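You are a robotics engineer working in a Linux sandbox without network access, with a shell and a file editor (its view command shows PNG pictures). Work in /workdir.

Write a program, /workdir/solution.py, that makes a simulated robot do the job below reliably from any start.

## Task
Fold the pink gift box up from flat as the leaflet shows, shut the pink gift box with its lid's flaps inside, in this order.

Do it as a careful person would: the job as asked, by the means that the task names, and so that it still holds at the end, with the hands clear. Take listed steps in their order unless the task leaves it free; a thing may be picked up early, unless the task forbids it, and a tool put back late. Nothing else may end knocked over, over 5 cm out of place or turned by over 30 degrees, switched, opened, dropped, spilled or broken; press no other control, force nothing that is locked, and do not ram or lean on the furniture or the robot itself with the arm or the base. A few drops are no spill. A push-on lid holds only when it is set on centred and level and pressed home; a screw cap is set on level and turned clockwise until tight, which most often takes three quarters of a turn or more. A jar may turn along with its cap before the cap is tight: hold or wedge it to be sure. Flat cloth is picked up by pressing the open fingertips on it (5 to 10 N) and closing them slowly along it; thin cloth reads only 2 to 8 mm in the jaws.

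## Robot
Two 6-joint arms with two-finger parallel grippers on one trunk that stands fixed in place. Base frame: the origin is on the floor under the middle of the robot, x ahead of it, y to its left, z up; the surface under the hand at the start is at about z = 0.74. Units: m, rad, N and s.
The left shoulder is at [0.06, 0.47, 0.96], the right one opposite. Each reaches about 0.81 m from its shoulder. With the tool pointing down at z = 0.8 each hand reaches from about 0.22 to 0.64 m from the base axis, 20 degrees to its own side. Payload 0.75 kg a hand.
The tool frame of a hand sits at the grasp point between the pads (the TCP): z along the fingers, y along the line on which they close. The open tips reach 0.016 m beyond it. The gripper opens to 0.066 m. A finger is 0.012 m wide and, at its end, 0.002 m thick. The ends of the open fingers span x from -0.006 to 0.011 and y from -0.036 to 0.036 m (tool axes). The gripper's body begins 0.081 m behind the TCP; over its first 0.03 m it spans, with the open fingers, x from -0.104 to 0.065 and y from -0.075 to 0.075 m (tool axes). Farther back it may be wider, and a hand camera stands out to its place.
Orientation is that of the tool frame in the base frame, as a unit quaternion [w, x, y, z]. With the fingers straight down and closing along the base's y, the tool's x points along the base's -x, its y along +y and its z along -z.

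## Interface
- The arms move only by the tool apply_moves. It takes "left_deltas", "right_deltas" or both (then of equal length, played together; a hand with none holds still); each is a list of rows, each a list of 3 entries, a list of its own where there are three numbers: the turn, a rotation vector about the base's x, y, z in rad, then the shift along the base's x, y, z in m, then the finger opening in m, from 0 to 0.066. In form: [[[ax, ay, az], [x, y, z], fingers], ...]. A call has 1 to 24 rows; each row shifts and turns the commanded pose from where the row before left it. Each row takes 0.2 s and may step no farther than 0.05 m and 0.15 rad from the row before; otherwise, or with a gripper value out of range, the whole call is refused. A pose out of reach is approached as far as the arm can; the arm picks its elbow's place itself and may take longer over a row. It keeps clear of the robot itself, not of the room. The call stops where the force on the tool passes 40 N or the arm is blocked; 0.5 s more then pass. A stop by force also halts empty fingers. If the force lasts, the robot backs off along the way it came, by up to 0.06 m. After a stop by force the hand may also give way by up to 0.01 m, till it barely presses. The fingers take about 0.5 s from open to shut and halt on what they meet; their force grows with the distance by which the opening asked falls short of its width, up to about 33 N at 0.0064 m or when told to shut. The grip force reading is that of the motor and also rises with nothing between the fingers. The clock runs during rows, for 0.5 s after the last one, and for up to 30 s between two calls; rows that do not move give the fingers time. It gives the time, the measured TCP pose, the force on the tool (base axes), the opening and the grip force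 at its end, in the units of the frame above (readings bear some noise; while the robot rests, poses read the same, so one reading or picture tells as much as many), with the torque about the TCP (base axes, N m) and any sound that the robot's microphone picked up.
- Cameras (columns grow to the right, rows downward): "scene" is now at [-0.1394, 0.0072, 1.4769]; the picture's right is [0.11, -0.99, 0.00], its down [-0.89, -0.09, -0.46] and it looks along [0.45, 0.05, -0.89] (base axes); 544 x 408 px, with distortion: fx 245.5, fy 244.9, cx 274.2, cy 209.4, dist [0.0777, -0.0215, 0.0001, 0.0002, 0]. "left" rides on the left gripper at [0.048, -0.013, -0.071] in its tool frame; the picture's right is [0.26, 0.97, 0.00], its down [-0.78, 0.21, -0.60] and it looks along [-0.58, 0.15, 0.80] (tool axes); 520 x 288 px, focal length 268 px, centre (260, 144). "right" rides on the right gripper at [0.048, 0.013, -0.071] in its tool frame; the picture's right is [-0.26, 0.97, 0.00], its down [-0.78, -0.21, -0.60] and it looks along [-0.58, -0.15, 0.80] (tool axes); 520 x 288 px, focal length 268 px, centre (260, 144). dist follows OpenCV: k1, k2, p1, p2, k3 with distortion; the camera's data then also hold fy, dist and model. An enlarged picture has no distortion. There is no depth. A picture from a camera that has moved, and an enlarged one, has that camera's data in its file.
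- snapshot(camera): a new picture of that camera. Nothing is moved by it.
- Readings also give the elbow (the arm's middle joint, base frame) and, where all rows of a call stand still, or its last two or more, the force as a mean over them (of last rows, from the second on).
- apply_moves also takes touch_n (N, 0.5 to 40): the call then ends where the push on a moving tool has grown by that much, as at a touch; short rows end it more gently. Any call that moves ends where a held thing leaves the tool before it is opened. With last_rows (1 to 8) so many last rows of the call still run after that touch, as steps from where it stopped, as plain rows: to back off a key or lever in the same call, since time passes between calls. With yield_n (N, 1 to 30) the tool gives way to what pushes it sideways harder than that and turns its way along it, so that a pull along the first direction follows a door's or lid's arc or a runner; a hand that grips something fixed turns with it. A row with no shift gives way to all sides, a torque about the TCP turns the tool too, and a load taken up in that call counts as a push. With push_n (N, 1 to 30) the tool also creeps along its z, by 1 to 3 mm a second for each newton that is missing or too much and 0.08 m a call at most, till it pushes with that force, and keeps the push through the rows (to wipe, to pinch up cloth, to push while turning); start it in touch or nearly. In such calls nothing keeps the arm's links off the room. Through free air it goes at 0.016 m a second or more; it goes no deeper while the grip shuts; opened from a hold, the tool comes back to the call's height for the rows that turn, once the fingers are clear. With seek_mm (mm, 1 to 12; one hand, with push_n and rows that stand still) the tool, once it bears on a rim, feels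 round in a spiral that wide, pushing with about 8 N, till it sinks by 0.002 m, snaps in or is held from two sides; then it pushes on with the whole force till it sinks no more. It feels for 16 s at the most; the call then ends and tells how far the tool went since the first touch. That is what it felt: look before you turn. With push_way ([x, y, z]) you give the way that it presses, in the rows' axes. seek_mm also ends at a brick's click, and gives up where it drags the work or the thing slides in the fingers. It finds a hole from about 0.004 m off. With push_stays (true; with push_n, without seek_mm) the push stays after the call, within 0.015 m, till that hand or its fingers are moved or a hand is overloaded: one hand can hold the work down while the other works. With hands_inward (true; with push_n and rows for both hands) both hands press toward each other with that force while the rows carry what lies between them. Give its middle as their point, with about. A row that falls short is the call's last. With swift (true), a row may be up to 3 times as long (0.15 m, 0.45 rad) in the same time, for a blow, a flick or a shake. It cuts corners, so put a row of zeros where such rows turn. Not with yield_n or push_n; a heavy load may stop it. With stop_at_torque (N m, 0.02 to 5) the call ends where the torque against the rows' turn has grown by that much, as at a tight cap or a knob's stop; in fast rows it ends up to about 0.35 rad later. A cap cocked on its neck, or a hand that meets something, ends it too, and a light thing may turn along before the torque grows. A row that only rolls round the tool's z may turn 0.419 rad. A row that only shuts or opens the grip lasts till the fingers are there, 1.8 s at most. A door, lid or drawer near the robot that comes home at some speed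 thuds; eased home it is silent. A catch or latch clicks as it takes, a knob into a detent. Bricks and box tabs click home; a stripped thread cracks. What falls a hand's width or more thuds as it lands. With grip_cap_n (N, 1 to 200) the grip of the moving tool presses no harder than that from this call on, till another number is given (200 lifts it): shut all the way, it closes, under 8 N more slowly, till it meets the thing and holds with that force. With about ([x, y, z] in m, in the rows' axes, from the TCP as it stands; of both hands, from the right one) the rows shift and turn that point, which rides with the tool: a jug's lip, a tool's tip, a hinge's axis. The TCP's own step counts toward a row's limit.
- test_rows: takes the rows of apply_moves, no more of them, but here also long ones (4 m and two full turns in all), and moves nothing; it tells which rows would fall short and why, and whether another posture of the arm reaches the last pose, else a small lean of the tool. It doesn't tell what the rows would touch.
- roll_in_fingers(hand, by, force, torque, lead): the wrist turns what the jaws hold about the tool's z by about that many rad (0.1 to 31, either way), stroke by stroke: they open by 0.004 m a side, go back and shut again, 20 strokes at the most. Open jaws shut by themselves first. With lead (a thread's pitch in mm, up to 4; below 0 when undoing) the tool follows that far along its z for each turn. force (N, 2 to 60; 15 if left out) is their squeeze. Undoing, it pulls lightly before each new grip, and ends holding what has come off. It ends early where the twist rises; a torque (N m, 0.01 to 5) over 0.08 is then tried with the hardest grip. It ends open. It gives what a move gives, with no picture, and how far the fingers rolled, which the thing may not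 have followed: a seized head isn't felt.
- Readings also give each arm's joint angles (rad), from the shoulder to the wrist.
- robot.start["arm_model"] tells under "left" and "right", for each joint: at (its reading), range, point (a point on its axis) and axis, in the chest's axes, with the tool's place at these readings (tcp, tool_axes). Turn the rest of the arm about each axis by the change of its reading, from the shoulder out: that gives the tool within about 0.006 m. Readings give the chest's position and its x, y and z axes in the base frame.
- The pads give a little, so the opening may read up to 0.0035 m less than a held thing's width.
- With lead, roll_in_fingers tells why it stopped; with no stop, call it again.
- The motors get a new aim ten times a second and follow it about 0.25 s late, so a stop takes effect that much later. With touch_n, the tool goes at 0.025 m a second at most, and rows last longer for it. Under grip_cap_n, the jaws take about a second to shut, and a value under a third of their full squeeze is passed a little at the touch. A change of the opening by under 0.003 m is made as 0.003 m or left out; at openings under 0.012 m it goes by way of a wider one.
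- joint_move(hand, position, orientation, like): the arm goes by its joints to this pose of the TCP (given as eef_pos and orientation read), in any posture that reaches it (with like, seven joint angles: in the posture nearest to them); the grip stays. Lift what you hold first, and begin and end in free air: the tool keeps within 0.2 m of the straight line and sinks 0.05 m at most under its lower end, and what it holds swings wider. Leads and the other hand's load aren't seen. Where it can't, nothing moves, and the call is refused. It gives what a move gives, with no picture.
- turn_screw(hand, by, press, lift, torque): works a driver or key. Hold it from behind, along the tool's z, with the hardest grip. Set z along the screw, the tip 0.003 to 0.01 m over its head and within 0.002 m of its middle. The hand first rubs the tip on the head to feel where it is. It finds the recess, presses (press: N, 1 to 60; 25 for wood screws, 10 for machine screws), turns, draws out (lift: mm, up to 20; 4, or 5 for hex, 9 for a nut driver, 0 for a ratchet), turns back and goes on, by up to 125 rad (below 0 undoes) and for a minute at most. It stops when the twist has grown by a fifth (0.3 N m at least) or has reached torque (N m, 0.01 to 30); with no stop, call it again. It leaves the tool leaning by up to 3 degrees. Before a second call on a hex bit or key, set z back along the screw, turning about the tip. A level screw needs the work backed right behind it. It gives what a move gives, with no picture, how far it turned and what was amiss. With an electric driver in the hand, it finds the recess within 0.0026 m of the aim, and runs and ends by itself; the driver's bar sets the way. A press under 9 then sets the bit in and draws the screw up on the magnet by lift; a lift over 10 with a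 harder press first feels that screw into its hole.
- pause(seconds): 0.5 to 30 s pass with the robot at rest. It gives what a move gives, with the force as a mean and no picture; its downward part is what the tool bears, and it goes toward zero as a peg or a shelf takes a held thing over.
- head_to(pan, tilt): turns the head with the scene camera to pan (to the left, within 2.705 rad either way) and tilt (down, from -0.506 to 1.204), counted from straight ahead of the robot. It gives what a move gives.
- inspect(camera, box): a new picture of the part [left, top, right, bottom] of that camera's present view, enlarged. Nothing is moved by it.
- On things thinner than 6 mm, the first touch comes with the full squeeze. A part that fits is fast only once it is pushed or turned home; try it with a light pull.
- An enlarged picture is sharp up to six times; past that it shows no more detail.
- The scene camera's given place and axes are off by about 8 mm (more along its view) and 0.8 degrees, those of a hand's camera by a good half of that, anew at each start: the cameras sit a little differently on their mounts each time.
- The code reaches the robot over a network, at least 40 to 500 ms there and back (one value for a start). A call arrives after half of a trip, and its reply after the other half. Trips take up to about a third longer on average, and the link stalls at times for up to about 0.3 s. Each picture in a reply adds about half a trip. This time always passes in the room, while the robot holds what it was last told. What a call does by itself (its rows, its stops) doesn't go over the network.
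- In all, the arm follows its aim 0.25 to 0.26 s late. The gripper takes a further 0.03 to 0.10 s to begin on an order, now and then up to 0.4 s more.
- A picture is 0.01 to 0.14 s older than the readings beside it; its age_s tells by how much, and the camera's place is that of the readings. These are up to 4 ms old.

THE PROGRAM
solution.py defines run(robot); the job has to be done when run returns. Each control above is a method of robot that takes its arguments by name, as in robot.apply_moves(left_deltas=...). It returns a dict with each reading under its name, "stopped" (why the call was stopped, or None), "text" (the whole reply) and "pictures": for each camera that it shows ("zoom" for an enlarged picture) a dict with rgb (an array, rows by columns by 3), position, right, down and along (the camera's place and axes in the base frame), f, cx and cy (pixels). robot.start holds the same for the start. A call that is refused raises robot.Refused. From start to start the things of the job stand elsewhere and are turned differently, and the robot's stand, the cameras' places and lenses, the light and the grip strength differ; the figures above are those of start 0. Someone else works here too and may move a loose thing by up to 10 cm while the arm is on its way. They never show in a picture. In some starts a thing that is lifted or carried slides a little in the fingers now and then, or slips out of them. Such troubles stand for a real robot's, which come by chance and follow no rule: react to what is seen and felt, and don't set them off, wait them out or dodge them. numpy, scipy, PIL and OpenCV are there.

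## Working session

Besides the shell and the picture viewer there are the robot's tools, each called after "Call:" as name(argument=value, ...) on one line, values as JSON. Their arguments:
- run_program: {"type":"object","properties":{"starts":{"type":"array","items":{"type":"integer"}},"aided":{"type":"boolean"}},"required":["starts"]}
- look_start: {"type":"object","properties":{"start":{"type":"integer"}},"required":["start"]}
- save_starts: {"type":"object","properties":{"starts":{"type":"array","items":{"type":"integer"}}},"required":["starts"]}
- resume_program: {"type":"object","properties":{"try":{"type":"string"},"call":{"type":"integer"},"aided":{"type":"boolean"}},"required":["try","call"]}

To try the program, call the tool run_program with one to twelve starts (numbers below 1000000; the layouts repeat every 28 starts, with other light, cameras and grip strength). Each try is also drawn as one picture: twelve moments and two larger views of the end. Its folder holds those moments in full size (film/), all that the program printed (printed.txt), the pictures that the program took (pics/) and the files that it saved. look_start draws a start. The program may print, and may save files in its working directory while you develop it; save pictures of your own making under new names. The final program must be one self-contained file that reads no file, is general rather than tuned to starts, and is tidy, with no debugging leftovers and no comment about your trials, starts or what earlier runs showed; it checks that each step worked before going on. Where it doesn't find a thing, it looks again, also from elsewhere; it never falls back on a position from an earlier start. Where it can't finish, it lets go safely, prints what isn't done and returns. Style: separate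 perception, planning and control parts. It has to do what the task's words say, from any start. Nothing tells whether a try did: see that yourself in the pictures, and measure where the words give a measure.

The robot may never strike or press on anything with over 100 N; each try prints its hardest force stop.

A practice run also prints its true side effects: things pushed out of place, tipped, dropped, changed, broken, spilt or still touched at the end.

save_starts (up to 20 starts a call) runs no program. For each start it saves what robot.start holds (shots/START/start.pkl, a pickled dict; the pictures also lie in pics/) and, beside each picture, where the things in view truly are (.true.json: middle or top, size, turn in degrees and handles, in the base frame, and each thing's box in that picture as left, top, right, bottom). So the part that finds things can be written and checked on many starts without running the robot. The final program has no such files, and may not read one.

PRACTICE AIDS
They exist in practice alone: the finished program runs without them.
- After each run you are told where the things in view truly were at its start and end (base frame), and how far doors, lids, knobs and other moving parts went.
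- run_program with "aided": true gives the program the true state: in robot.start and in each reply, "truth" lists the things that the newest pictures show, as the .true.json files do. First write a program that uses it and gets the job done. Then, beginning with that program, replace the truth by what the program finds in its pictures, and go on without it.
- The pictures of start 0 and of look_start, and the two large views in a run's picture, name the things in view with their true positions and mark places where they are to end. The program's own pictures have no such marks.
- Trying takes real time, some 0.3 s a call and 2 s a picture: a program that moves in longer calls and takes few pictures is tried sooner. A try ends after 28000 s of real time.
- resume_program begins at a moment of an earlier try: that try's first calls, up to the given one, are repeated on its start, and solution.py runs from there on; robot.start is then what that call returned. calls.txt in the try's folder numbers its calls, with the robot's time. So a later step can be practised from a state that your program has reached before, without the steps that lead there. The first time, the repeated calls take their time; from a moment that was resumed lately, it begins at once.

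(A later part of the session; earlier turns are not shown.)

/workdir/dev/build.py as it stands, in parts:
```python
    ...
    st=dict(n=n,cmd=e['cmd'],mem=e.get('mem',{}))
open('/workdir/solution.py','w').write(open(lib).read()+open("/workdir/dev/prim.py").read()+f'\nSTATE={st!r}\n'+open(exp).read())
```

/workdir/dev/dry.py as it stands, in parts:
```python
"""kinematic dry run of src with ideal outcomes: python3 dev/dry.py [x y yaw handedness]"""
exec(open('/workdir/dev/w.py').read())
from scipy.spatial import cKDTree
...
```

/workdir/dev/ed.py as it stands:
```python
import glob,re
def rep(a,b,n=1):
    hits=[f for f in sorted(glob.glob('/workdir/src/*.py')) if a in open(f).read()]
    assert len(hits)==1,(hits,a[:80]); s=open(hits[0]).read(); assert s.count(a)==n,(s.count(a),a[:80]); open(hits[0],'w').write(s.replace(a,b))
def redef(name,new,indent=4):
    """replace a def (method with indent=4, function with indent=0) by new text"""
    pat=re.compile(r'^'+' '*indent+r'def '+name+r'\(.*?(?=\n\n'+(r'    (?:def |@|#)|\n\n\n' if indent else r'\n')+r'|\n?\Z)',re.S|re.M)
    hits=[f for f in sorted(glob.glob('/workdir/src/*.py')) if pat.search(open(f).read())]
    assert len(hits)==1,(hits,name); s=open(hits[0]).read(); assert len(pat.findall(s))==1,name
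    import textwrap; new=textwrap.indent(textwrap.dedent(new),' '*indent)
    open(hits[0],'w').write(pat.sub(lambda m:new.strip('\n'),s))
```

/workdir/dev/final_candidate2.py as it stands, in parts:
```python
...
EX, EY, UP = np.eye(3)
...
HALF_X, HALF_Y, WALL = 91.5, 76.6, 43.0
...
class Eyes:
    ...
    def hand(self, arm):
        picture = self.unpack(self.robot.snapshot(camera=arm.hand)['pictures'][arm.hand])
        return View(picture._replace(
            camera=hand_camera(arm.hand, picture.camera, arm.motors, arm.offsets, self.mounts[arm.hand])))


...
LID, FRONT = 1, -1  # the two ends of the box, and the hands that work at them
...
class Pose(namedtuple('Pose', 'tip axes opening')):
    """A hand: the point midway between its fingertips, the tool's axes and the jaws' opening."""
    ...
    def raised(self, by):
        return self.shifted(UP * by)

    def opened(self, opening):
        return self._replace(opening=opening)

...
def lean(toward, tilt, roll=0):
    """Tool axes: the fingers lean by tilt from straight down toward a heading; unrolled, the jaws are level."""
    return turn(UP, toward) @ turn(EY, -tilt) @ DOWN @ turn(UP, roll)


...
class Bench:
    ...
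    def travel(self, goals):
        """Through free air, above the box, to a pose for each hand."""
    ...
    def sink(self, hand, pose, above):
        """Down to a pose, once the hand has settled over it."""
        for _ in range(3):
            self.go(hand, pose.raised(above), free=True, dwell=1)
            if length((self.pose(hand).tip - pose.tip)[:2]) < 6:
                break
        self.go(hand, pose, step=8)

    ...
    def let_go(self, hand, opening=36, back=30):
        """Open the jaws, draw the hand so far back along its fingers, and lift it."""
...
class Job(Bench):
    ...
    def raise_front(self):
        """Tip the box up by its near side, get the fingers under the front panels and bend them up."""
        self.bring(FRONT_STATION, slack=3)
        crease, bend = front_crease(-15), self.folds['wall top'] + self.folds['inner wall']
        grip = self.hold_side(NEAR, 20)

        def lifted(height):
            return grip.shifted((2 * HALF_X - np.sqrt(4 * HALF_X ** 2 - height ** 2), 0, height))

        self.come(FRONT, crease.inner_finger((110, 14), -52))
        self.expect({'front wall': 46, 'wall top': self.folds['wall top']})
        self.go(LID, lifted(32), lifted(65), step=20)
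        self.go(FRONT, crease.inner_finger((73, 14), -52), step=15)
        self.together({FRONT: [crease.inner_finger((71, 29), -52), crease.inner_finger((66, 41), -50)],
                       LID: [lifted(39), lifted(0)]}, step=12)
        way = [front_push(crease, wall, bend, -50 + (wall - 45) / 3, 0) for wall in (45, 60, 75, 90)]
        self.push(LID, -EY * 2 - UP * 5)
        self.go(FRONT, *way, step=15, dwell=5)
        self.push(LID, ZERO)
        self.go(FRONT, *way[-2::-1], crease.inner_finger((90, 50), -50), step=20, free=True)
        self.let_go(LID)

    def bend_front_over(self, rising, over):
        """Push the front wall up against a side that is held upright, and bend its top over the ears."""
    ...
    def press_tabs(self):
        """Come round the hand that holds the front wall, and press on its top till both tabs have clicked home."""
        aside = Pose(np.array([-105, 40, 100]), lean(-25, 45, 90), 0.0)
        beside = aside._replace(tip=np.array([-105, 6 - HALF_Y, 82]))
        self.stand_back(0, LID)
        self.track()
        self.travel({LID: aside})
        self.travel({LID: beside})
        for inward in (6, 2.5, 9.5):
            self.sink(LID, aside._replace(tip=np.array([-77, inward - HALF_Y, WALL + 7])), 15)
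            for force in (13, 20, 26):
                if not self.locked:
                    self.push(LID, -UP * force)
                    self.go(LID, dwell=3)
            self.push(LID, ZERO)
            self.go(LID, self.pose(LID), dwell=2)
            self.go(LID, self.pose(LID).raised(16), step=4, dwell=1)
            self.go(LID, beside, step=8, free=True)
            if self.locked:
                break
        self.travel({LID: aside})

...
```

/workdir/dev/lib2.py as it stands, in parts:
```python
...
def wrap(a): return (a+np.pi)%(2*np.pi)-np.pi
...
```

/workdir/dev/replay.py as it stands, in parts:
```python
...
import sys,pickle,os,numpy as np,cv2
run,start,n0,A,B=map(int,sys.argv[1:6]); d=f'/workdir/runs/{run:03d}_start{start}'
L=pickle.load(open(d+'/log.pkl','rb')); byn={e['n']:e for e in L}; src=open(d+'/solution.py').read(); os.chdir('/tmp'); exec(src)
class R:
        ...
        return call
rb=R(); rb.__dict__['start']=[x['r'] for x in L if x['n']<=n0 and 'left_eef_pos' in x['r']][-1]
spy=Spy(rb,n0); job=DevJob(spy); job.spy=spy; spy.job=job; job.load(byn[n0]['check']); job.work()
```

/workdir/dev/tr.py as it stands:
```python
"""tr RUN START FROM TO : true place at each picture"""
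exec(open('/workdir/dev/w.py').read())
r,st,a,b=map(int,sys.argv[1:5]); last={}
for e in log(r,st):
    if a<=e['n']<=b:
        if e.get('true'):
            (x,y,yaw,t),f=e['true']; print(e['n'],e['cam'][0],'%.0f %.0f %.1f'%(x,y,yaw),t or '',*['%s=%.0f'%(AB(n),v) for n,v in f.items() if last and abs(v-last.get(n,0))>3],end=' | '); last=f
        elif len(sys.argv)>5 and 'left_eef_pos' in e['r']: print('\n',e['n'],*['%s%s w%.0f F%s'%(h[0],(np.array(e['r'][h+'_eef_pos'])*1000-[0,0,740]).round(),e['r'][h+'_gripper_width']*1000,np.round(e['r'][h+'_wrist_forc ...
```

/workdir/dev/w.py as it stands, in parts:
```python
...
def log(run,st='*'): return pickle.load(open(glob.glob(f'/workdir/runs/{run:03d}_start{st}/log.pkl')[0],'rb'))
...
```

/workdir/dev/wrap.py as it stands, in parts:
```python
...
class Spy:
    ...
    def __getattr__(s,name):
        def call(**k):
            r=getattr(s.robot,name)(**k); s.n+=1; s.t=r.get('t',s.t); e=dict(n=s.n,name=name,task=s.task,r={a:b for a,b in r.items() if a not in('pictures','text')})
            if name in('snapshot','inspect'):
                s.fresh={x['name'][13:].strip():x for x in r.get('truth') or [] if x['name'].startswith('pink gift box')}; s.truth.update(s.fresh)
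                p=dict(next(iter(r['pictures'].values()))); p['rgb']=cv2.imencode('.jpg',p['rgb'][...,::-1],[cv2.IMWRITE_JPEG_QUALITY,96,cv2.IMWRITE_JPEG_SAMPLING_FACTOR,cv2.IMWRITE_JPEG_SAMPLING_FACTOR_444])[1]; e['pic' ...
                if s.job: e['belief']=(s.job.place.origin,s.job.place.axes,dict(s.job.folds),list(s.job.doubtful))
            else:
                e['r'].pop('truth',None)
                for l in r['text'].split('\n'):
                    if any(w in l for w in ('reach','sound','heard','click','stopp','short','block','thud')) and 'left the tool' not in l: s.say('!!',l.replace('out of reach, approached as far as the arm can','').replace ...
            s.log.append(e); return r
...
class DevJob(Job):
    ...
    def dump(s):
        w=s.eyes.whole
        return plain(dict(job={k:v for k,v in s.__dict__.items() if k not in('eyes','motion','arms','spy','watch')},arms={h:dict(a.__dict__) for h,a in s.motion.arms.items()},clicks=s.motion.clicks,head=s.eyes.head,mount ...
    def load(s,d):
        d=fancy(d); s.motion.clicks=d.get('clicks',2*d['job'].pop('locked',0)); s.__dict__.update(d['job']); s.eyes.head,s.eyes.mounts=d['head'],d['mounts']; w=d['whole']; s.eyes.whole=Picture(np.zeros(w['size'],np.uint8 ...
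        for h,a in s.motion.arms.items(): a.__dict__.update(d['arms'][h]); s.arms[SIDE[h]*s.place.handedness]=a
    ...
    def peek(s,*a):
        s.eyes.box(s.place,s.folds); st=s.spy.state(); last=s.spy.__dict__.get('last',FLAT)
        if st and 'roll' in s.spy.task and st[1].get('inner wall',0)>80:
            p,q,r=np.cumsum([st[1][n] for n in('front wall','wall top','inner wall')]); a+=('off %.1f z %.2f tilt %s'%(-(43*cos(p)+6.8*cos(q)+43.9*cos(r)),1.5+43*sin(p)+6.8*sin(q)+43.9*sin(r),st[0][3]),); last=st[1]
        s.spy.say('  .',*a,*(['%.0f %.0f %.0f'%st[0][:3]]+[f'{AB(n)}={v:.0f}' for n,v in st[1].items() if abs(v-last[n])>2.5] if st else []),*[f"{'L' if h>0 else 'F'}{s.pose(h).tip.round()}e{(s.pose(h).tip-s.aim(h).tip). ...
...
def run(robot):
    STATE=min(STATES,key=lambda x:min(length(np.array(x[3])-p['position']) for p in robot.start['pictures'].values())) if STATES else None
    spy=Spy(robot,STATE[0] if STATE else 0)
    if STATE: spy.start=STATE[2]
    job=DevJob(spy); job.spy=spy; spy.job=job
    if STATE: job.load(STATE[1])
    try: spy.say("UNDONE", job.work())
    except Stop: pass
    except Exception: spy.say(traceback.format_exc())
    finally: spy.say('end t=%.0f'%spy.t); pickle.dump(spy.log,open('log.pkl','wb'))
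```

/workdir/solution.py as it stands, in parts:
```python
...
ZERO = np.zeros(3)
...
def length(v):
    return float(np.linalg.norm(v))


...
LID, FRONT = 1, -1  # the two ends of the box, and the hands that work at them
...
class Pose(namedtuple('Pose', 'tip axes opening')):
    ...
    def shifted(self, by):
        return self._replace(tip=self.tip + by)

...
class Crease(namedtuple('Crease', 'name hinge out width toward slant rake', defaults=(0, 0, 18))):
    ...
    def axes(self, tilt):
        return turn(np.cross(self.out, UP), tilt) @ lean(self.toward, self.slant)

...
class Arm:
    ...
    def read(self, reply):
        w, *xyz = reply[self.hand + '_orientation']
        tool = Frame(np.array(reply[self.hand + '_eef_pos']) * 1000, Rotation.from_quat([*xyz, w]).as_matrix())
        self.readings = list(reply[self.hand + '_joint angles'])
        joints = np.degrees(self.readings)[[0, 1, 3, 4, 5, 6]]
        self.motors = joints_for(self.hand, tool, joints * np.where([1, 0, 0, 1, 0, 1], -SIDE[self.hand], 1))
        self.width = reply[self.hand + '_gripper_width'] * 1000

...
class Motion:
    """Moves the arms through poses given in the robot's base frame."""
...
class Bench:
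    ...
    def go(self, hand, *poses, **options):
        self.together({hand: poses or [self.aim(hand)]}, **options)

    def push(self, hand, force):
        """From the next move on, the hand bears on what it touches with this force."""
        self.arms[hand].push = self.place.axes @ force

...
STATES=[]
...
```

```bash
cd /workdir; grep -l "MISHAP.*press_tabs" runs/09*/out.txt | while read f; do echo $f; grep -B3 -A1 "MISHAP.*press_tabs" $f | cut -c1-150; done
cat > dev/mid.py <<'E'
"""mid RUN START CHECK N OVERRIDE: build a probe that goes on from call N with the state the program had there"""
import sys,pickle,os,glob,numpy as np,cv2
run,start,n0,N=map(int,sys.argv[1:5]); over=sys.argv[5]; d=f'/workdir/runs/{run:03d}_start{start}'
L=pickle.load(open(d+'/log.pkl','rb')); byn={e['n']:e for e in L}; src=open(d+'/solution.py').read(); os.chdir('/tmp'); exec(src)
clicks={int(l.split()[0]):l.count('click') for l in open(d+'/out.txt') if 'heard' in l}
class R:
    Refused=KeyError; n=n0
    def __getattr__(s,name):
        def call(**k):
            s.n+=1; e=byn[s.n]; assert e['name']==name,(s.n,name,e['name']); r=dict(e['r']); r['text']=(r.get('stopped') or '')+' click'*clicks.get(s.n,0)
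            if 'pic' in e: p=dict(e['pic']); p['rgb']=cv2.imdecode(p['rgb'],1)[...,::-1]; r['pictures']={'zoom' if name=='inspect' else k['camera']:p}
            return r
        return call
rb=R(); rb.__dict__['start']=[x['r'] for x in L if x['n']<=n0 and 'left_eef_pos' in x['r']][-1]
spy=Spy(rb,n0); job=DevJob(spy); job.spy=spy; spy.job=job; job.load(byn[n0]['check'])
orig=Motion.take_in
def take_in(s,reply):
    orig(s,reply)
    if rb.n==N:
        S=[(N,job.dump(),byn[N]['r'],[0,0,0])]
        t=''.join(open(f).read() for f in sorted(glob.glob('/workdir/src/*.py')))
        w=open('/workdir/dev/wrap.py').read().replace("min(STATES,key=lambda x:min(length(np.array(x[3])-p['position']) for p in robot.start['pictures'].values()))","STATES[0]")
        t+=f"\nSTATES={S!r}\nUNTIL=None\nWATCH=[]\n"+w+open('/workdir/dev/'+over).read()
        compile(t,'s','exec'); open('/workdir/solution.py','w').write(t); print('built'); os._exit(0)
Motion.take_in=take_in; job.work()
E
cat > dev/x_back.py <<'E'
def work(s):
    s.spy.task='rolling'; s.peek('at')
    s.push(LID, ZERO)
    s.go(LID, s.pose(LID), dwell=2); s.peek('eased')
    pose=s.pose(LID)
    for d in (8,16,30):
        s.go(LID, pose.shifted(-pose.axes[:,2]*d), step=4, dwell=1); s.peek('back',d)
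DevJob.work=work
E
python3 -u dev/mid.py 99 112 270 316 x_back.py
```

```text
runs/091_start28/out.txt
259 == rolling the front wall in t=497
298 !! heard: click, click
299 !! stopped in row 9 (left hand): the force on the tool passed its limit at 40 N 
299 MISHAP a move was stopped in row 9 (left hand): the force on the tool passed its limit at 40 N roll_front:1567/press_tabs:1587/go:1204
300   . off 6.3 z 1.73 tilt 0 422 -29 2 L[-89 -63 49]e[0 0 0]w0 F[ 7 -67 17]e[-6 8 1]w9
runs/092_start62/out.txt
259 == rolling the front wall in t=500
311 !! heard: click, click
314 !! stopped in row 4 (left hand): the force on the tool passed its limit at 40 N 
314 MISHAP a move was stopped in row 4 (left hand): the force on the tool passed its limit at 40 N roll_front:1567/press_tabs:1589/go:1204
315   . off 6.3 z 1.64 tilt 0 417 -32 1 L[-91 -59 48]e[0 0 0]w0 F[ 4 -68 11]e[-9 6 -5]w9
runs/099_start112/out.txt
270 == rolling the front wall in t=496
316 !! heard: click, click
319 !! stopped in row 4 (left hand): the force on the tool passed its limit at 40 N 
319 MISHAP a move was stopped in row 4 (left hand): the force on the tool passed its limit at 40 N roll_front:1594/press_tabs:1616/go:1209
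320   . off 6.3 z 1.68 tilt 0 429 -29 1 L[-85 -61 48]e[0 0 0]w0 F[ 9 -68 17]e[-5 6 1]w9
runs/099_start115/out.txt
310 == rolling the front wall in t=563
372 !! heard: click, click
375 !! stopped in row 5 (left hand): the force on the tool passed its limit at 40 N 
375 MISHAP a move was stopped in row 5 (left hand): the force on the tool passed its limit at 40 N roll_front:1594/press_tabs:1616/go:1209
376   . off 6.3 z 1.78 tilt 0 410 -24 1 L[-86 -57 48]e[0 0 0]w0 F[ 5 -62 22]e[-7 13 7]w9
built
```

Call:
resume_program(try="099_start112", call=316, aided=true)

```text
start 112: the program ran to its end; ended at 602 s after 9 calls; force stops 0; side effects: gift box front is still touched; gift box roll is still touched; gift box inner is still touched; gift box does not stay where it was left; picture: runs/100_start112/film.png
truly, at the start (base frame, m): pink gift box middle [0.471, 0.002, 0.741], turned -1.0 degrees; pink gift box left lid wing middle [0.372, 0.198, 0.741], turned to 0.0 degrees (shut 90.0, open 0.0); pink gift box left back ear middle [0.36, 0.102, 0.741], turned to 0.0 degrees (shut 90.0, open 0.0); pink gift box lid middle [0.475, 0.193, 0.741], turned to 0.0 degrees (shut 90.0, open 0.0); pink gift box back wall middle [0.473, 0.1, 0.741], turned to -0.0 degrees (shut 90.0, open 0.0); pink gift box lid flap middle [0.477, 0.281, 0.741], turned to 0.0 degrees (shut 90.0, open 0.0); pink gift box left front ear middle [0.356, -0.096, 0.741], turned to -0.0 degrees (shut 90.0, open 0.0); pink gift box left side middle [0.358, 0.004, 0.741], turned to 0.0 degrees (shut 90.0, open 0.0); pink gift box right lid wing middle [0.579, 0.193, 0.741], turned to 0.0 degrees (shut 90.0, open 0.0); pink gift box wall top middle [0.468, -0.122,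 0.741], turned to -0.0 degrees (shut 90.0, open 0.0); pink gift box inner wall middle [0.468, -0.146, 0.741], turned to 0.0 degrees (shut 90.0, open 0.0); pink gift box front wall middle [0.469, -0.097, 0.741], turned to -0.0 degrees (shut 90.0, open 0.0); pink gift box right back ear middle [0.586, 0.097, 0.741], turned to 0.0 degrees (shut 90.0, open 0.0); pink gift box right side middle [0.584, -0.001, 0.741], turned to 0.0 degrees (shut 90.0, open 0.0); pink gift box right front ear middle [0.582, -0.101, 0.741], turned to -0.0 degrees (shut 90.0, open 0.0)
truly, at the end (base frame, m): pink gift box middle [0.424, -0.026, 0.742], turned -2.0 degrees; pink gift box inner wall middle [0.422, -0.096, 0.764], turned to 99.0 degrees (shut 90.0, open 0.0); pink gift box front wall middle [0.422, -0.103, 0.763], turned to 90.0 degrees (shut 90.0, open 0.0); pink gift box wall top middle [0.422, -0.099, 0.785], turned to 81.5 degrees (shut 90.0, open 0.0); pink gift box left side middle [0.332, -0.023, 0.763], turned to 88.7 degrees (shut 90.0, open 0.0); pink gift box right side middle [0.515, -0.029, 0.763], turned to 91.4 degrees (shut 90.0, open 0.0); pink gift box left back ear middle [0.359, 0.053, 0.763], turned to 81.3 degrees (shut 90.0, open 0.0); pink gift box right back ear middle [0.494, 0.049, 0.762], turned to 80.7 degrees (shut 90.0, open 0.0); pink gift box back wall middle [0.428, 0.072, 0.742], turned to 0.0 degrees (shut 90.0, open 0.0); pink gift box lid middle [0.431, 0.165, 0.742], turned to -0.0 degrees (shut 90.0, open 0.0); pink gift box left lid wing middle [0.328, 0.172, 0.742], turned to 0.4 degrees (shut 90.0, open 0.0); pink gift box right lid wing middle [0.534, 0.164, 0.742], turned to 1.1 degrees (shut 90.0, open 0.0); leaflet middle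 [0.743, -0.09, 0.873], turned -89.0 degrees; pink gift box lid flap middle [0.434, 0.254, 0.742], turned to 0.4 degrees (shut 90.0, open 0.0)
truly, parts that move: pink gift box left lid wing turns from 90 (shut) to 0 (open) degrees: 0 at the start, -1.5 to 0.5 on the way, 0.4 at the end; pink gift box left back ear turns from 90 (shut) to 0 (open) degrees: 0 at the start, 0 to 148.5 on the way, 81.3 at the end; pink gift box lid turns from 90 (shut) to 0 (open) degrees: 0 at the start, -0.3 to 11.3 on the way, -0 at the end; pink gift box back wall turns from 90 (shut) to 0 (open) degrees: -0 at the start, -3 to 6.7 on the way, 0 at the end; pink gift box lid flap turns from 90 (shut) to 0 (open) degrees: 0 at the start, 0 to 0.4 on the way, 0.4 at the end; pink gift box left front ear turns from 90 (shut) to 0 (open) degrees: -0 at the start, -0.4 to 153.3 on the way, 89.6 at the end; pink gift box left side turns from 90 (shut) to 0 (open) degrees: 0 at the start, 0 to 133.3 on the way, 88.7 at the end; pink gift box right lid wing turns from 90 (shut) to 0 (open) degrees: 0 at the start, 0 to 14.1 on the way, 1.1 at the end
```

```bash
cd /workdir; dev/o 100 112; python3 dev/tr.py 100 112 316 326 lr; python3 - <<'E'
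import pickle
for f,a,b in (('runs/099_start112',314,322),('runs/100_start112',316,326)):
    L=pickle.load(open(f+'/log.pkl','rb'))
    for e in L:
        if a<=e['n']<=b and 'left_eef_pos' in e['r'] and 'pic' not in e: r=e['r']; print(e['n'],r['left_gripper_width'],r['left_finger_force'],r['left_moment'],r['left_joint angles'],r['right_moment'])
E
```

```text
#### runs/100_start112
317   . at off 6.3 z 1.71 tilt 0 430 -35 4 L[-81 -72 48]e[-4 -1 -2]w0 F[ 14 -73 17]e[-1 0 1]w9
319   . eased off 6.3 z 1.65 tilt 0 430 -35 3 L[-81 -71 48]e[-0 1 0]w0 F[ 14 -73 17]e[-1 1 2]w9
321   . back 8 off 6.3 z 1.62 tilt 0 430 -31 2 L[-84 -65 48]e[ 3 4 -6]w0 F[ 11 -70 17]e[-3 3 1]w9
323   . back 16 off 6.3 z 1.63 tilt 0 429 -29 0 L[-86 -60 48]e[ 6  6 -11]w0 F[ 9 -67 17]e[-6 6 1]w9
325   . back 30 off 6.3 z 1.61 tilt 0 424 -26 -2 L[-93 -54 48]e[ 7  9 -21]w0 F[ 2 -65 12]e[-12  8 -3]w10
325 UNDONE None
325 end t=602
317 s 430 -35 3.8  | 
 318 l[351. -99.  53.] w0 F[ 2.  2. -8.] r[ 449. -100.   34.] w9 F[ 0.  0. 13.] 319 s 430 -35 3.4  | 
 320 l[348. -93.  53.] w0 F[  9. -21. -11.] r[446. -98.  34.] w9 F[-1.  1. 13.] 321 s 430 -31 1.6  | 
 322 l[346. -88.  53.] w0 F[ 10. -21. -14.] r[444. -95.  33.] w9 F[-2.  2. 12.] 323 s 429 -29 0.3  | 
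 324 l[338. -82.  53.] w0 F[ 13. -29. -19.] r[437. -93.  29.] w10 F[-1.  4. 10.] 325 s 424 -26 -1.9  | 314 0.0 15.9 [0.02, -0.03, -0.03] [1.253, 0.958, 0.0, 1.056, -0.824, 0.822, -0.18] [-0.09, 0.14, 0.05]
315 0.0 16.2 [0.18, 0.06, 0.2] [1.267, 0.977, 0.0, 1.049, -0.845, 0.815, -0.147] [-0.14, 0.16, 0.07]
316 0.0 16.4 [-0.04, -0.1, 0.0] [1.269, 0.988, 0.0, 1.052, -0.853, 0.812, -0.145] [-0.15, 0.17, 0.05]
317 0.0 16.2 [-0.25, -0.02, -0.36] [1.269, 0.986, 0.0, 1.054, -0.852, 0.813, -0.147] [-0.05, 0.02, 0.05]
318 0.0 16.1 [-0.21, -0.02, -0.38] [1.271, 0.983, 0.0, 1.052, -0.834, 0.829, -0.175] [-0.12, 0.07, -0.05]
319 0.0 16.6 [0.22, -0.14, 0.21] [1.274, 0.963, 0.0, 1.091, -0.838, 0.836, -0.169] [-0.07, 0.11, -0.04]
321 0.0 16.4 [-0.19, -0.1, -0.04] [1.264, 0.963, 0.0, 1.075, -0.838, 0.836, -0.175] [0.04, 0.03, -0.08]
322 0.0 16.1 [-0.22, 0.03, -0.23] [1.326, 0.817, 0.0, 1.199, -0.838, 0.869, -0.147] [-0.04, 0.06, -0.09]
318 0.0 15.7 [-0.19, -0.03, -0.33] [1.269, 0.986, 0.0, 1.054, -0.853, 0.813, -0.147] [-0.06, 0.02, 0.07]
320 0.0 15.9 [0.12, 0.02, -0.02] [1.272, 0.965, 0.0, 1.094, -0.864, 0.808, -0.141] [-0.16, 0.07, -0.06]
322 0.0 16.4 [-0.11, 0.11, -0.21] [1.274, 0.951, 0.0, 1.122, -0.866, 0.808, -0.131] [-0.1, 0.03, -0.11]
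324 0.0 16.5 [-0.21, 0.02, -0.29] [1.285, 0.93, 0.0, 1.159, -0.867, 0.819, -0.122] [-0.1, 0.29, -0.08]
```

```bash
cd /workdir; python3 - <<'E'
import pickle
L=pickle.load(open('runs/099_start112/log.pkl','rb'))
for e in L:
    if 310<=e['n']<=326 and e['r'].get('stopped'): print(e['n'],e['r']['stopped'][:100])
E
cat > dev/x_back.py <<'E'
def work(s):
    s.spy.task='rolling'; s.peek('at'); s.eyes.hand(s.arms[LID]); s.eyes.hand(s.arms[FRONT])
    s.push(LID, ZERO)
    s.go(LID, s.pose(LID), dwell=2); s.peek('eased')
    pose=s.pose(LID)
    s.go(LID, pose.raised(8).opened(14), dwell=3); s.peek('opened'); s.eyes.hand(s.arms[LID]); s.eyes.hand(s.arms[FRONT])
    for d in (16,30):
        s.go(LID, pose.raised(d).opened(14), step=4, dwell=1); s.peek('up',d)
DevJob.work=work
E
python3 -u dev/mid.py 99 112 270 316 x_back.py
```

```text
319 stopped in row 4 (left hand): the force on the tool passed its limit at 40 N (the readings are from 
built
```

Call:
resume_program(try="099_start112", call=316, aided=true)

```text
start 112: the program ran to its end; ended at 603 s after 13 calls; force stops 0; side effects: gift box front is still touched; gift box roll is still touched; gift box inner is still touched; picture: runs/101_start112/film.png
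truly, at the start (base frame, m): pink gift box middle [0.471, 0.002, 0.741], turned -1.0 degrees; pink gift box left lid wing middle [0.372, 0.198, 0.741], turned to 0.0 degrees (shut 90.0, open 0.0); pink gift box left back ear middle [0.36, 0.102, 0.741], turned to 0.0 degrees (shut 90.0, open 0.0); pink gift box lid middle [0.475, 0.193, 0.741], turned to 0.0 degrees (shut 90.0, open 0.0); pink gift box back wall middle [0.473, 0.1, 0.741], turned to -0.0 degrees (shut 90.0, open 0.0); pink gift box lid flap middle [0.477, 0.281, 0.741], turned to 0.0 degrees (shut 90.0, open 0.0); pink gift box left front ear middle [0.356, -0.096, 0.741], turned to -0.0 degrees (shut 90.0, open 0.0); pink gift box left side middle [0.358, 0.004, 0.741], turned to 0.0 degrees (shut 90.0, open 0.0); pink gift box right lid wing middle [0.579, 0.193, 0.741], turned to 0.0 degrees (shut 90.0, open 0.0); pink gift box wall top middle [0.468, -0.122, 0.741], turned to -0.0 degrees (shut 90.0, open 0.0); pink gift box inner wall middle [0.468, -0.146, 0.741], turned to 0.0 degrees (shut 90.0, open 0.0); pink gift box front wall middle [0.469, -0.097, 0.741], turned to -0.0 degrees (shut 90.0, open 0.0); pink gift box right back ear middle [0.586, 0.097, 0.741], turned to 0.0 degrees (shut 90.0, open 0.0); pink gift box right side middle [0.584, -0.001, 0.741], turned to 0.0 degrees (shut 90.0, open 0.0); pink gift box right front ear middle [0.582, -0.101, 0.741], turned to -0.0 degrees (shut 90.0, open 0.0)
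truly, at the end (base frame, m): pink gift box middle [0.429, -0.03, 0.742], turned 1.0 degrees; pink gift box inner wall middle [0.431, -0.1, 0.764], turned to 98.9 degrees (shut 90.0, open 0.0); pink gift box front wall middle [0.431, -0.107, 0.763], turned to 89.8 degrees (shut 90.0, open 0.0); pink gift box wall top middle [0.431, -0.103, 0.785], turned to 81.6 degrees (shut 90.0, open 0.0); pink gift box left side middle [0.337, -0.032, 0.763], turned to 88.7 degrees (shut 90.0, open 0.0); pink gift box right side middle [0.52, -0.028, 0.763], turned to 91.4 degrees (shut 90.0, open 0.0); pink gift box left back ear middle [0.36, 0.046, 0.763], turned to 81.3 degrees (shut 90.0, open 0.0); pink gift box right back ear middle [0.495, 0.048, 0.762], turned to 80.7 degrees (shut 90.0, open 0.0); pink gift box back wall middle [0.428, 0.068, 0.742], turned to -0.0 degrees (shut 90.0, open 0.0); pink gift box lid middle [0.426, 0.161, 0.742], turned to 0.0 degrees (shut 90.0, open 0.0); pink gift box left lid wing middle [0.323, 0.162, 0.742], turned to 0.4 degrees (shut 90.0, open 0.0); pink gift box right lid wing middle [0.529, 0.166, 0.742], turned to 1.1 degrees (shut 90.0, open 0.0); leaflet middle [0.743, -0.09, 0.873], turned -89.0 degrees; pink gift box lid flap middle [0.424, 0.25, 0.742], turned to 0.4 degrees (shut 90.0, open 0.0)
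truly, parts that move: pink gift box left lid wing turns from 90 (shut) to 0 (open) degrees: 0 at the start, 0 to 0.4 on the way, 0.4 at the end; pink gift box left back ear turns from 90 (shut) to 0 (open) degrees: 0 at the start, 0 to 81.3 on the way, 81.3 at the end; pink gift box lid turns from 90 (shut) to 0 (open) degrees: 0 at the start, 0 to 0 on the way, 0 at the end; pink gift box back wall turns from 90 (shut) to 0 (open) degrees: -0 at the start, -0 to -0 on the way, -0 at the end; pink gift box lid flap turns from 90 (shut) to 0 (open) degrees: 0 at the start, 0 to 0.4 on the way, 0.4 at the end; pink gift box left front ear turns from 90 (shut) to 0 (open) degrees: -0 at the start, -0 to 89.7 on the way, 89.7 at the end; pink gift box left side turns from 90 (shut) to 0 (open) degrees: 0 at the start, 0 to 88.7 on the way, 88.7 at the end; pink gift box right lid wing turns from 90 (shut) to 0 (open) degrees: 0 at the start, 0 to 1.1 on the way, 1.1 at the end
```

```bash
cd /workdir; dev/o 101 112; python3 dev/tr.py 101 112 316 332 lr; ls runs/101_start112/pics
```

```text
#### runs/101_start112
317   . at off 6.3 z 1.71 tilt 0 430 -35 4 L[-81 -72 48]e[-4 -1 -2]w0 F[ 14 -73 17]e[-1 0 1]w9
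321   . eased off 6.3 z 1.62 tilt 0 430 -35 3 L[-81 -71 48]e[-0 1 0]w0 F[ 14 -73 17]e[-1 1 2]w9
323   . opened off 6.3 z 1.60 tilt 0 430 -33 3 L[-78 -70 54]e[ 3 1 -2]w14 F[ 12 -71 17]e[-2 2 1]w9
327   . up 16 off 6.3 z 1.60 tilt 0 430 -31 2 L[-79 -67 53]e[ 2  4 -11]w14 F[ 11 -70 17]e[-3 4 1]w9
329   . up 30 off 6.3 z 1.62 tilt 0 429 -30 1 L[-81 -63 54]e[ 0  8 -24]w14 F[ 10 -69 17]e[-4 5 1]w9
329 UNDONE None
329 end t=602
317 s 430 -35 3.8  | 318 l 430 -35 3.8  | 319 r 430 -35 3.8  | 
 320 l[351. -99.  53.] w0 F[ 1.  3. -7.] r[ 449. -100.   34.] w9 F[-0. -0. 14.] 321 s 430 -35 3.4  | 
 322 l[355. -98.  58.] w14 F[  8. -18.  -9.] r[447. -99.  33.] w9 F[-1.  1. 13.] 323 s 430 -33 2.5  | 324 l 430 -33 2.5  | 325 r 430 -33 2.5  | 
 326 l[353. -95.  58.] w14 F[  9. -20. -14.] r[446. -98.  33.] w9 F[-0.  2. 13.] 327 s 430 -31 1.6  | 
 328 l[350. -92.  59.] w14 F[ 10. -22. -19.] r[445. -97.  33.] w9 F[-1.  1. 13.] 329 s 429 -30 1.3  | 361_zoom.json
361_zoom.png
362_left.json
362_left.png
363_right.json
363_right.png
365_zoom.json
365_zoom.png
367_zoom.json
367_zoom.png
368_left.json
368_left.png
369_right.json
369_right.png
371_zoom.json
371_zoom.png
373_zoom.json
373_zoom.png
```

```bash
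cd /workdir; python3 - <<'E'
import cv2,numpy as np
d='runs/101_start112/pics/'
ims=[cv2.resize(cv2.imread(d+f),None,fx=1.7,fy=1.7,interpolation=cv2.INTER_CUBIC) for f in ('362_left.png','363_right.png','368_left.png','369_right.png')]
cv2.imwrite('/tmp/m.png',np.vstack([np.hstack(ims[:2]),np.hstack(ims[2:])]))
E
```

```text
(no output)
```

View /tmp/m.png

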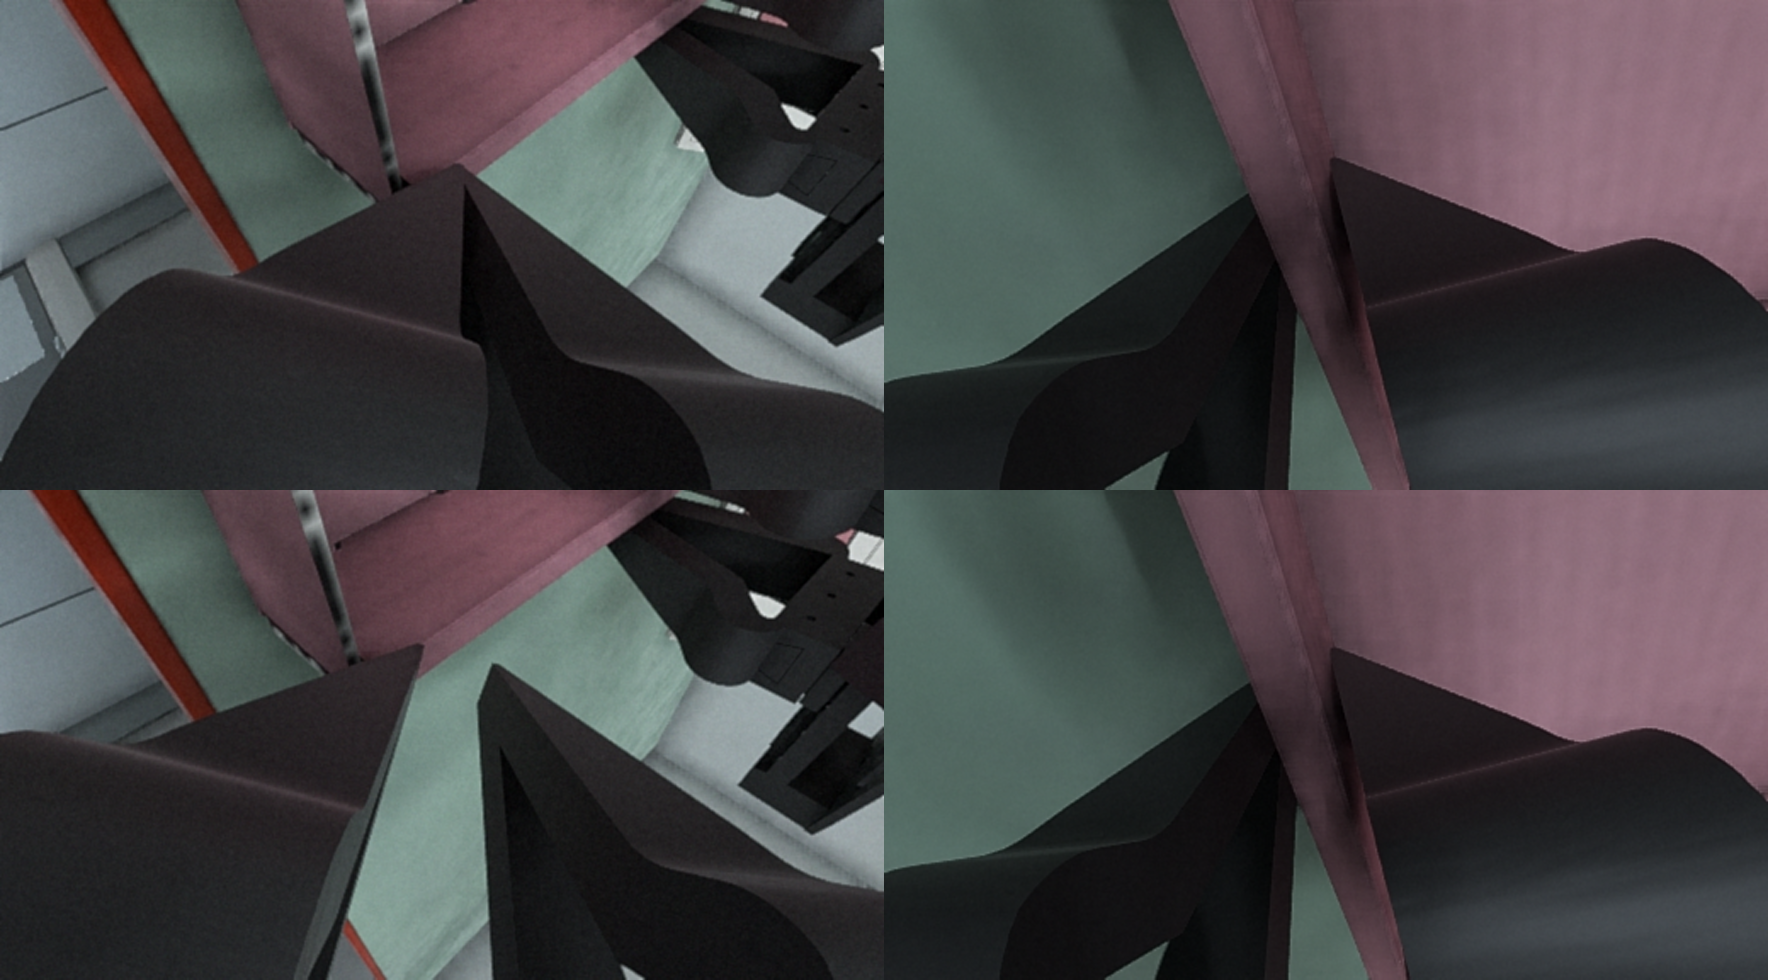

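```bash
cd /workdir; cat > dev/x_back.py <<'E'
def work(s):
    s.spy.task='rolling'; s.peek('at')
    s.push(LID, ZERO); s.push(FRONT, ZERO)
    s.go(LID, s.pose(LID), dwell=2); s.peek('eased')
    pose=s.pose(LID)
    for d in (8,16,30,50):
        s.go(LID, pose.shifted(-pose.axes[:,2]*d), step=8, dwell=1); s.peek('back',d)
DevJob.work=work
E
python3 -u dev/mid.py 99 112 270 316 x_back.py
```

```text
built
```

Call:
resume_program(try="099_start112", call=316, aided=true)

```text
start 112: the program ran to its end; ended at 603 s after 11 calls; force stops 0; side effects: gift box front is still touched; gift box inner is still touched; picture: runs/102_start112/film.png
truly, at the start (base frame, m): pink gift box middle [0.471, 0.002, 0.741], turned -1.0 degrees; pink gift box left lid wing middle [0.372, 0.198, 0.741], turned to 0.0 degrees (shut 90.0, open 0.0); pink gift box left back ear middle [0.36, 0.102, 0.741], turned to 0.0 degrees (shut 90.0, open 0.0); pink gift box lid middle [0.475, 0.193, 0.741], turned to 0.0 degrees (shut 90.0, open 0.0); pink gift box back wall middle [0.473, 0.1, 0.741], turned to -0.0 degrees (shut 90.0, open 0.0); pink gift box lid flap middle [0.477, 0.281, 0.741], turned to 0.0 degrees (shut 90.0, open 0.0); pink gift box left front ear middle [0.356, -0.096, 0.741], turned to -0.0 degrees (shut 90.0, open 0.0); pink gift box left side middle [0.358, 0.004, 0.741], turned to 0.0 degrees (shut 90.0, open 0.0); pink gift box right lid wing middle [0.579, 0.193, 0.741], turned to 0.0 degrees (shut 90.0, open 0.0); pink gift box wall top middle [0.468, -0.122, 0.741], turned to -0.0 degrees (shut 90.0, open 0.0); pink gift box inner wall middle [0.468, -0.146, 0.741], turned to 0.0 degrees (shut 90.0, open 0.0); pink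 gift box front wall middle [0.469, -0.097, 0.741], turned to -0.0 degrees (shut 90.0, open 0.0); pink gift box right back ear middle [0.586, 0.097, 0.741], turned to 0.0 degrees (shut 90.0, open 0.0); pink gift box right side middle [0.584, -0.001, 0.741], turned to 0.0 degrees (shut 90.0, open 0.0); pink gift box right front ear middle [0.582, -0.101, 0.741], turned to -0.0 degrees (shut 90.0, open 0.0)
truly, at the end (base frame, m): pink gift box middle [0.432, -0.032, 0.745], turned 3.0 degrees; pink gift box inner wall middle [0.436, -0.102, 0.768], turned to 99.2 degrees (shut 90.0, open 0.0); pink gift box front wall middle [0.436, -0.109, 0.767], turned to 89.5 degrees (shut 90.0, open 0.0); pink gift box wall top middle [0.436, -0.105, 0.789], turned to 81.3 degrees (shut 90.0, open 0.0); pink gift box left front ear middle [0.371, -0.109, 0.768], turned to 89.5 degrees (shut 90.0, open 0.0); pink gift box left side middle [0.34, -0.037, 0.767], turned to 88.7 degrees (shut 90.0, open 0.0); pink gift box right side middle [0.522, -0.027, 0.766], turned to 91.4 degrees (shut 90.0, open 0.0); pink gift box right back ear middle [0.494, 0.049, 0.765], turned to 80.7 degrees (shut 90.0, open 0.0); pink gift box left back ear middle [0.36, 0.041, 0.767], turned to 81.3 degrees (shut 90.0, open 0.0); pink gift box back wall middle [0.426, 0.066, 0.744], turned to -0.5 degrees (shut 90.0, open 0.0); pink gift box lid middle [0.421, 0.159, 0.743], turned to 0.0 degrees (shut 90.0, open 0.0); pink gift box right lid wing middle [0.524, 0.167, 0.743], turned to 1.1 degrees (shut 90.0, open 0.0); leaflet middle [0.743, -0.09, 0.873], turned -89.0 degrees; pink gift box lid flap middle [0.416, 0.247, 0.742], turned to 0.4 degrees (shut 90.0, open 0.0)
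truly, parts that move: pink gift box left lid wing turns from 90 (shut) to 0 (open) degrees: 0 at the start, 0 to 0.4 on the way, 0.4 at the end; pink gift box left back ear turns from 90 (shut) to 0 (open) degrees: 0 at the start, 0 to 81.3 on the way, 81.3 at the end; pink gift box lid turns from 90 (shut) to 0 (open) degrees: 0 at the start, 0 to 0 on the way, 0 at the end; pink gift box back wall turns from 90 (shut) to 0 (open) degrees: -0 at the start, -0.5 to -0 on the way, -0.5 at the end; pink gift box lid flap turns from 90 (shut) to 0 (open) degrees: 0 at the start, 0 to 0.4 on the way, 0.4 at the end; pink gift box left front ear turns from 90 (shut) to 0 (open) degrees: -0 at the start, -0 to 89.7 on the way, 89.5 at the end; pink gift box left side turns from 90 (shut) to 0 (open) degrees: 0 at the start, 0 to 88.7 on the way, 88.7 at the end; pink gift box right lid wing turns from 90 (shut) to 0 (open) degrees: 0 at the start, 0 to 1.1 on the way, 1.1 at the end
```

```bash
cd /workdir; dev/o 102 112; python3 dev/tr.py 102 112 316 332 lr
```

```text
#### runs/102_start112
317   . at off 6.3 z 1.71 tilt 0 430 -35 4 L[-81 -72 48]e[-4 -1 -2]w0 F[ 14 -73 17]e[-1 0 1]w9
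319   . eased off 6.3 z 1.69 tilt 0 431 -34 4 L[-81 -72 49]e[ 0 -0 1]w0 F[ 14 -73 19]e[-0 0 3]w9
321   . back 8 off 6.3 z 1.69 tilt 0 430 -33 3 L[-87 -67 51]e[-1 3 -4]w0 F[ 14 -71 20]e[-1 2 4]w9
323   . back 16 off 6.3 z 1.69 tilt 0 431 -33 3 L[-94 -67 60]e[-3 -0 -0]w0 F[ 14 -71 20]e[-0 2 4]w9
325   . back 30 off 6.3 z 1.69 tilt 0 431 -32 3 L[-103 -64  71]e[-4 -1 0]w0 F[ 15 -71 20]e[0 3 5]w9
327   . back 50 off 6.3 z 1.69 tilt 0 432 -32 3 L[-115 -58  85]e[-3 -1 0]w0 F[ 15 -71 21]e[0 3 5]w9
327 UNDONE None
327 end t=602
317 s 430 -35 3.8  | 
 318 l[ 352. -100.   54.] w0 F[  3. -10.  -7.] r[ 449. -100.   35.] w9 F[-1. -2. -3.] 319 s 431 -34 3.8  | 
 320 l[345. -95.  56.] w0 F[  6. -17.  -7.] r[449. -99.  36.] w9 F[-2. -1. -4.] 321 s 430 -33 3.1  | 
 322 l[339. -96.  65.] w0 F[  4. -15.  -6.] r[449. -99.  37.] w9 F[-0.  0. -4.] 323 s 431 -33 3.1  | 
 324 l[329. -93.  76.] w0 F[  5. -15.  -5.] r[449. -98.  37.] w9 F[ 0.  1. -3.] 325 s 431 -32 3.4  | 
 326 l[316. -88.  90.] w0 F[  5. -14.  -6.] r[450. -98.  38.] w9 F[ 0.  1. -4.] 327 s 432 -32 3.1  | 
```

```bash
cd /workdir; python3 - <<'E'
exec(open('/workdir/dev/ed.py').read())
rep('''        for inward in (6, 2.5, 9.5):
            self.sink(LID, aside._replace''','''        for inward in (6, 2.5, 9.5):
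            self.push(FRONT, -UP * 7)
            self.sink(LID, aside._replace''')
rep('''            self.push(LID, ZERO)
            self.go(LID, self.pose(LID), dwell=2)
            self.go(LID, self.pose(LID).raised(16), step=4, dwell=1)
            self.go(LID, beside, step=8, free=True)
''','''            for hand in self.arms:
                self.push(hand, ZERO)
            self.go(LID, self.pose(LID), dwell=2)
            self.go(LID, self.pose(LID).shifted(-aside.axes[:, 2] * 30), beside, step=8, free=True)
''')
s=open('/workdir/dev/mid.py').read()
s=s.replace("S=[(N,job.dump(),byn[N]['r'],[0,0,0])]","S=pickle.load(open('/tmp/S.pkl','rb')) if os.path.exists('/tmp/S.pkl') else []; S.append((N,job.dump(),byn[N]['r'],[0,0,0])); pickle.dump(S,open('/tmp/S.pkl','wb'))")
s=s.replace('"STATES[0]"','''"min(STATES,key=lambda x:length(np.array(x[2]['left_eef_pos']+x[2]['right_eef_pos'])-np.r_[robot.start['left_eef_pos'],robot.start['right_eef_pos']]))"''')
open('/workdir/dev/mid.py','w').write(s)
E
cat > dev/x_back.py <<'E'
def work(s):
    s.spy.task='rolling'; s.peek('at')
    aside = Pose(np.array([-105, 40, 100]), lean(-25, 45, 90), 0.0)
    beside = aside._replace(tip=np.array([-105, 6 - HALF_Y, 82]))
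    s.push(LID, ZERO); s.push(FRONT, ZERO)
    s.go(LID, s.pose(LID), dwell=2); s.peek('eased')
    s.go(LID, s.pose(LID).shifted(-aside.axes[:, 2] * 30), beside, step=8, free=True); s.peek('off')
    s.travel({LID: aside}); s.let_go(FRONT,30); s.peek('end')
DevJob.work=work
E
rm -f /tmp/S.pkl; python3 -u dev/mid.py 99 115 310 372 x_back.py; python3 -u dev/mid.py 92 62 259 311 x_back.py; python3 -u dev/mid.py 91 28 259 298 x_back.py; python3 -u dev/mid.py 99 112 270 316 x_back.py
```

```text
built
built
built
built
```

Call:
resume_program(try="099_start112", call=316, aided=true)

```text
start 112: the program ran to its end; ended at 603 s after 9 calls; force stops 0; side effects: none; picture: runs/103_start112/film.png
truly, at the start (base frame, m): pink gift box middle [0.471, 0.002, 0.741], turned -1.0 degrees; pink gift box left lid wing middle [0.372, 0.198, 0.741], turned to 0.0 degrees (shut 90.0, open 0.0); pink gift box left back ear middle [0.36, 0.102, 0.741], turned to 0.0 degrees (shut 90.0, open 0.0); pink gift box lid middle [0.475, 0.193, 0.741], turned to 0.0 degrees (shut 90.0, open 0.0); pink gift box back wall middle [0.473, 0.1, 0.741], turned to -0.0 degrees (shut 90.0, open 0.0); pink gift box lid flap middle [0.477, 0.281, 0.741], turned to 0.0 degrees (shut 90.0, open 0.0); pink gift box left front ear middle [0.356, -0.096, 0.741], turned to -0.0 degrees (shut 90.0, open 0.0); pink gift box left side middle [0.358, 0.004, 0.741], turned to 0.0 degrees (shut 90.0, open 0.0); pink gift box right lid wing middle [0.579, 0.193, 0.741], turned to 0.0 degrees (shut 90.0, open 0.0); pink gift box wall top middle [0.468, -0.122, 0.741], turned to -0.0 degrees (shut 90.0, open 0.0); pink gift box inner wall middle [0.468, -0.146, 0.741], turned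 to 0.0 degrees (shut 90.0, open 0.0); pink gift box front wall middle [0.469, -0.097, 0.741], turned to -0.0 degrees (shut 90.0, open 0.0); pink gift box right back ear middle [0.586, 0.097, 0.741], turned to 0.0 degrees (shut 90.0, open 0.0); pink gift box right side middle [0.584, -0.001, 0.741], turned to 0.0 degrees (shut 90.0, open 0.0); pink gift box right front ear middle [0.582, -0.101, 0.741], turned to -0.0 degrees (shut 90.0, open 0.0)
truly, at the end (base frame, m): pink gift box middle [0.431, -0.033, 0.742], turned 4.0 degrees; pink gift box wall top middle [0.435, -0.106, 0.785], turned to 81.0 degrees (shut 90.0, open 0.0); pink gift box inner wall middle [0.435, -0.103, 0.764], turned to 97.9 degrees (shut 90.0, open 0.0); pink gift box front wall middle [0.435, -0.11, 0.763], turned to 89.4 degrees (shut 90.0, open 0.0); pink gift box left front ear middle [0.37, -0.11, 0.764], turned to 89.5 degrees (shut 90.0, open 0.0); pink gift box left side middle [0.339, -0.039, 0.763], turned to 88.7 degrees (shut 90.0, open 0.0); pink gift box right side middle [0.521, -0.027, 0.763], turned to 91.4 degrees (shut 90.0, open 0.0); pink gift box right back ear middle [0.492, 0.048, 0.762], turned to 80.7 degrees (shut 90.0, open 0.0); pink gift box back wall middle [0.424, 0.065, 0.742], turned to -0.3 degrees (shut 90.0, open 0.0); pink gift box lid middle [0.418, 0.158, 0.741], turned to 0.2 degrees (shut 90.0, open 0.0); leaflet middle [0.743, -0.09, 0.873], turned -89.0 degrees; pink gift box lid flap middle [0.413, 0.246, 0.742], turned to 0.4 degrees (shut 90.0, open 0.0); pink gift box right lid wing middle [0.521, 0.167, 0.742], turned to 1.1 degrees (shut 90.0, open 0.0)
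truly, parts that move: pink gift box left lid wing turns from 90 (shut) to 0 (open) degrees: 0 at the start, 0 to 0.4 on the way, 0.4 at the end; pink gift box left back ear turns from 90 (shut) to 0 (open) degrees: 0 at the start, 0 to 81.3 on the way, 81.3 at the end; pink gift box lid turns from 90 (shut) to 0 (open) degrees: 0 at the start, 0 to 0.2 on the way, 0.2 at the end; pink gift box back wall turns from 90 (shut) to 0 (open) degrees: -0 at the start, -0.4 to -0 on the way, -0.3 at the end; pink gift box lid flap turns from 90 (shut) to 0 (open) degrees: 0 at the start, 0 to 0.4 on the way, 0.4 at the end; pink gift box left front ear turns from 90 (shut) to 0 (open) degrees: -0 at the start, -0 to 89.7 on the way, 89.5 at the end; pink gift box left side turns from 90 (shut) to 0 (open) degrees: 0 at the start, 0 to 88.7 on the way, 88.7 at the end; pink gift box right lid wing turns from 90 (shut) to 0 (open) degrees: 0 at the start, 0 to 1.1 on the way, 1.1 at the end
```

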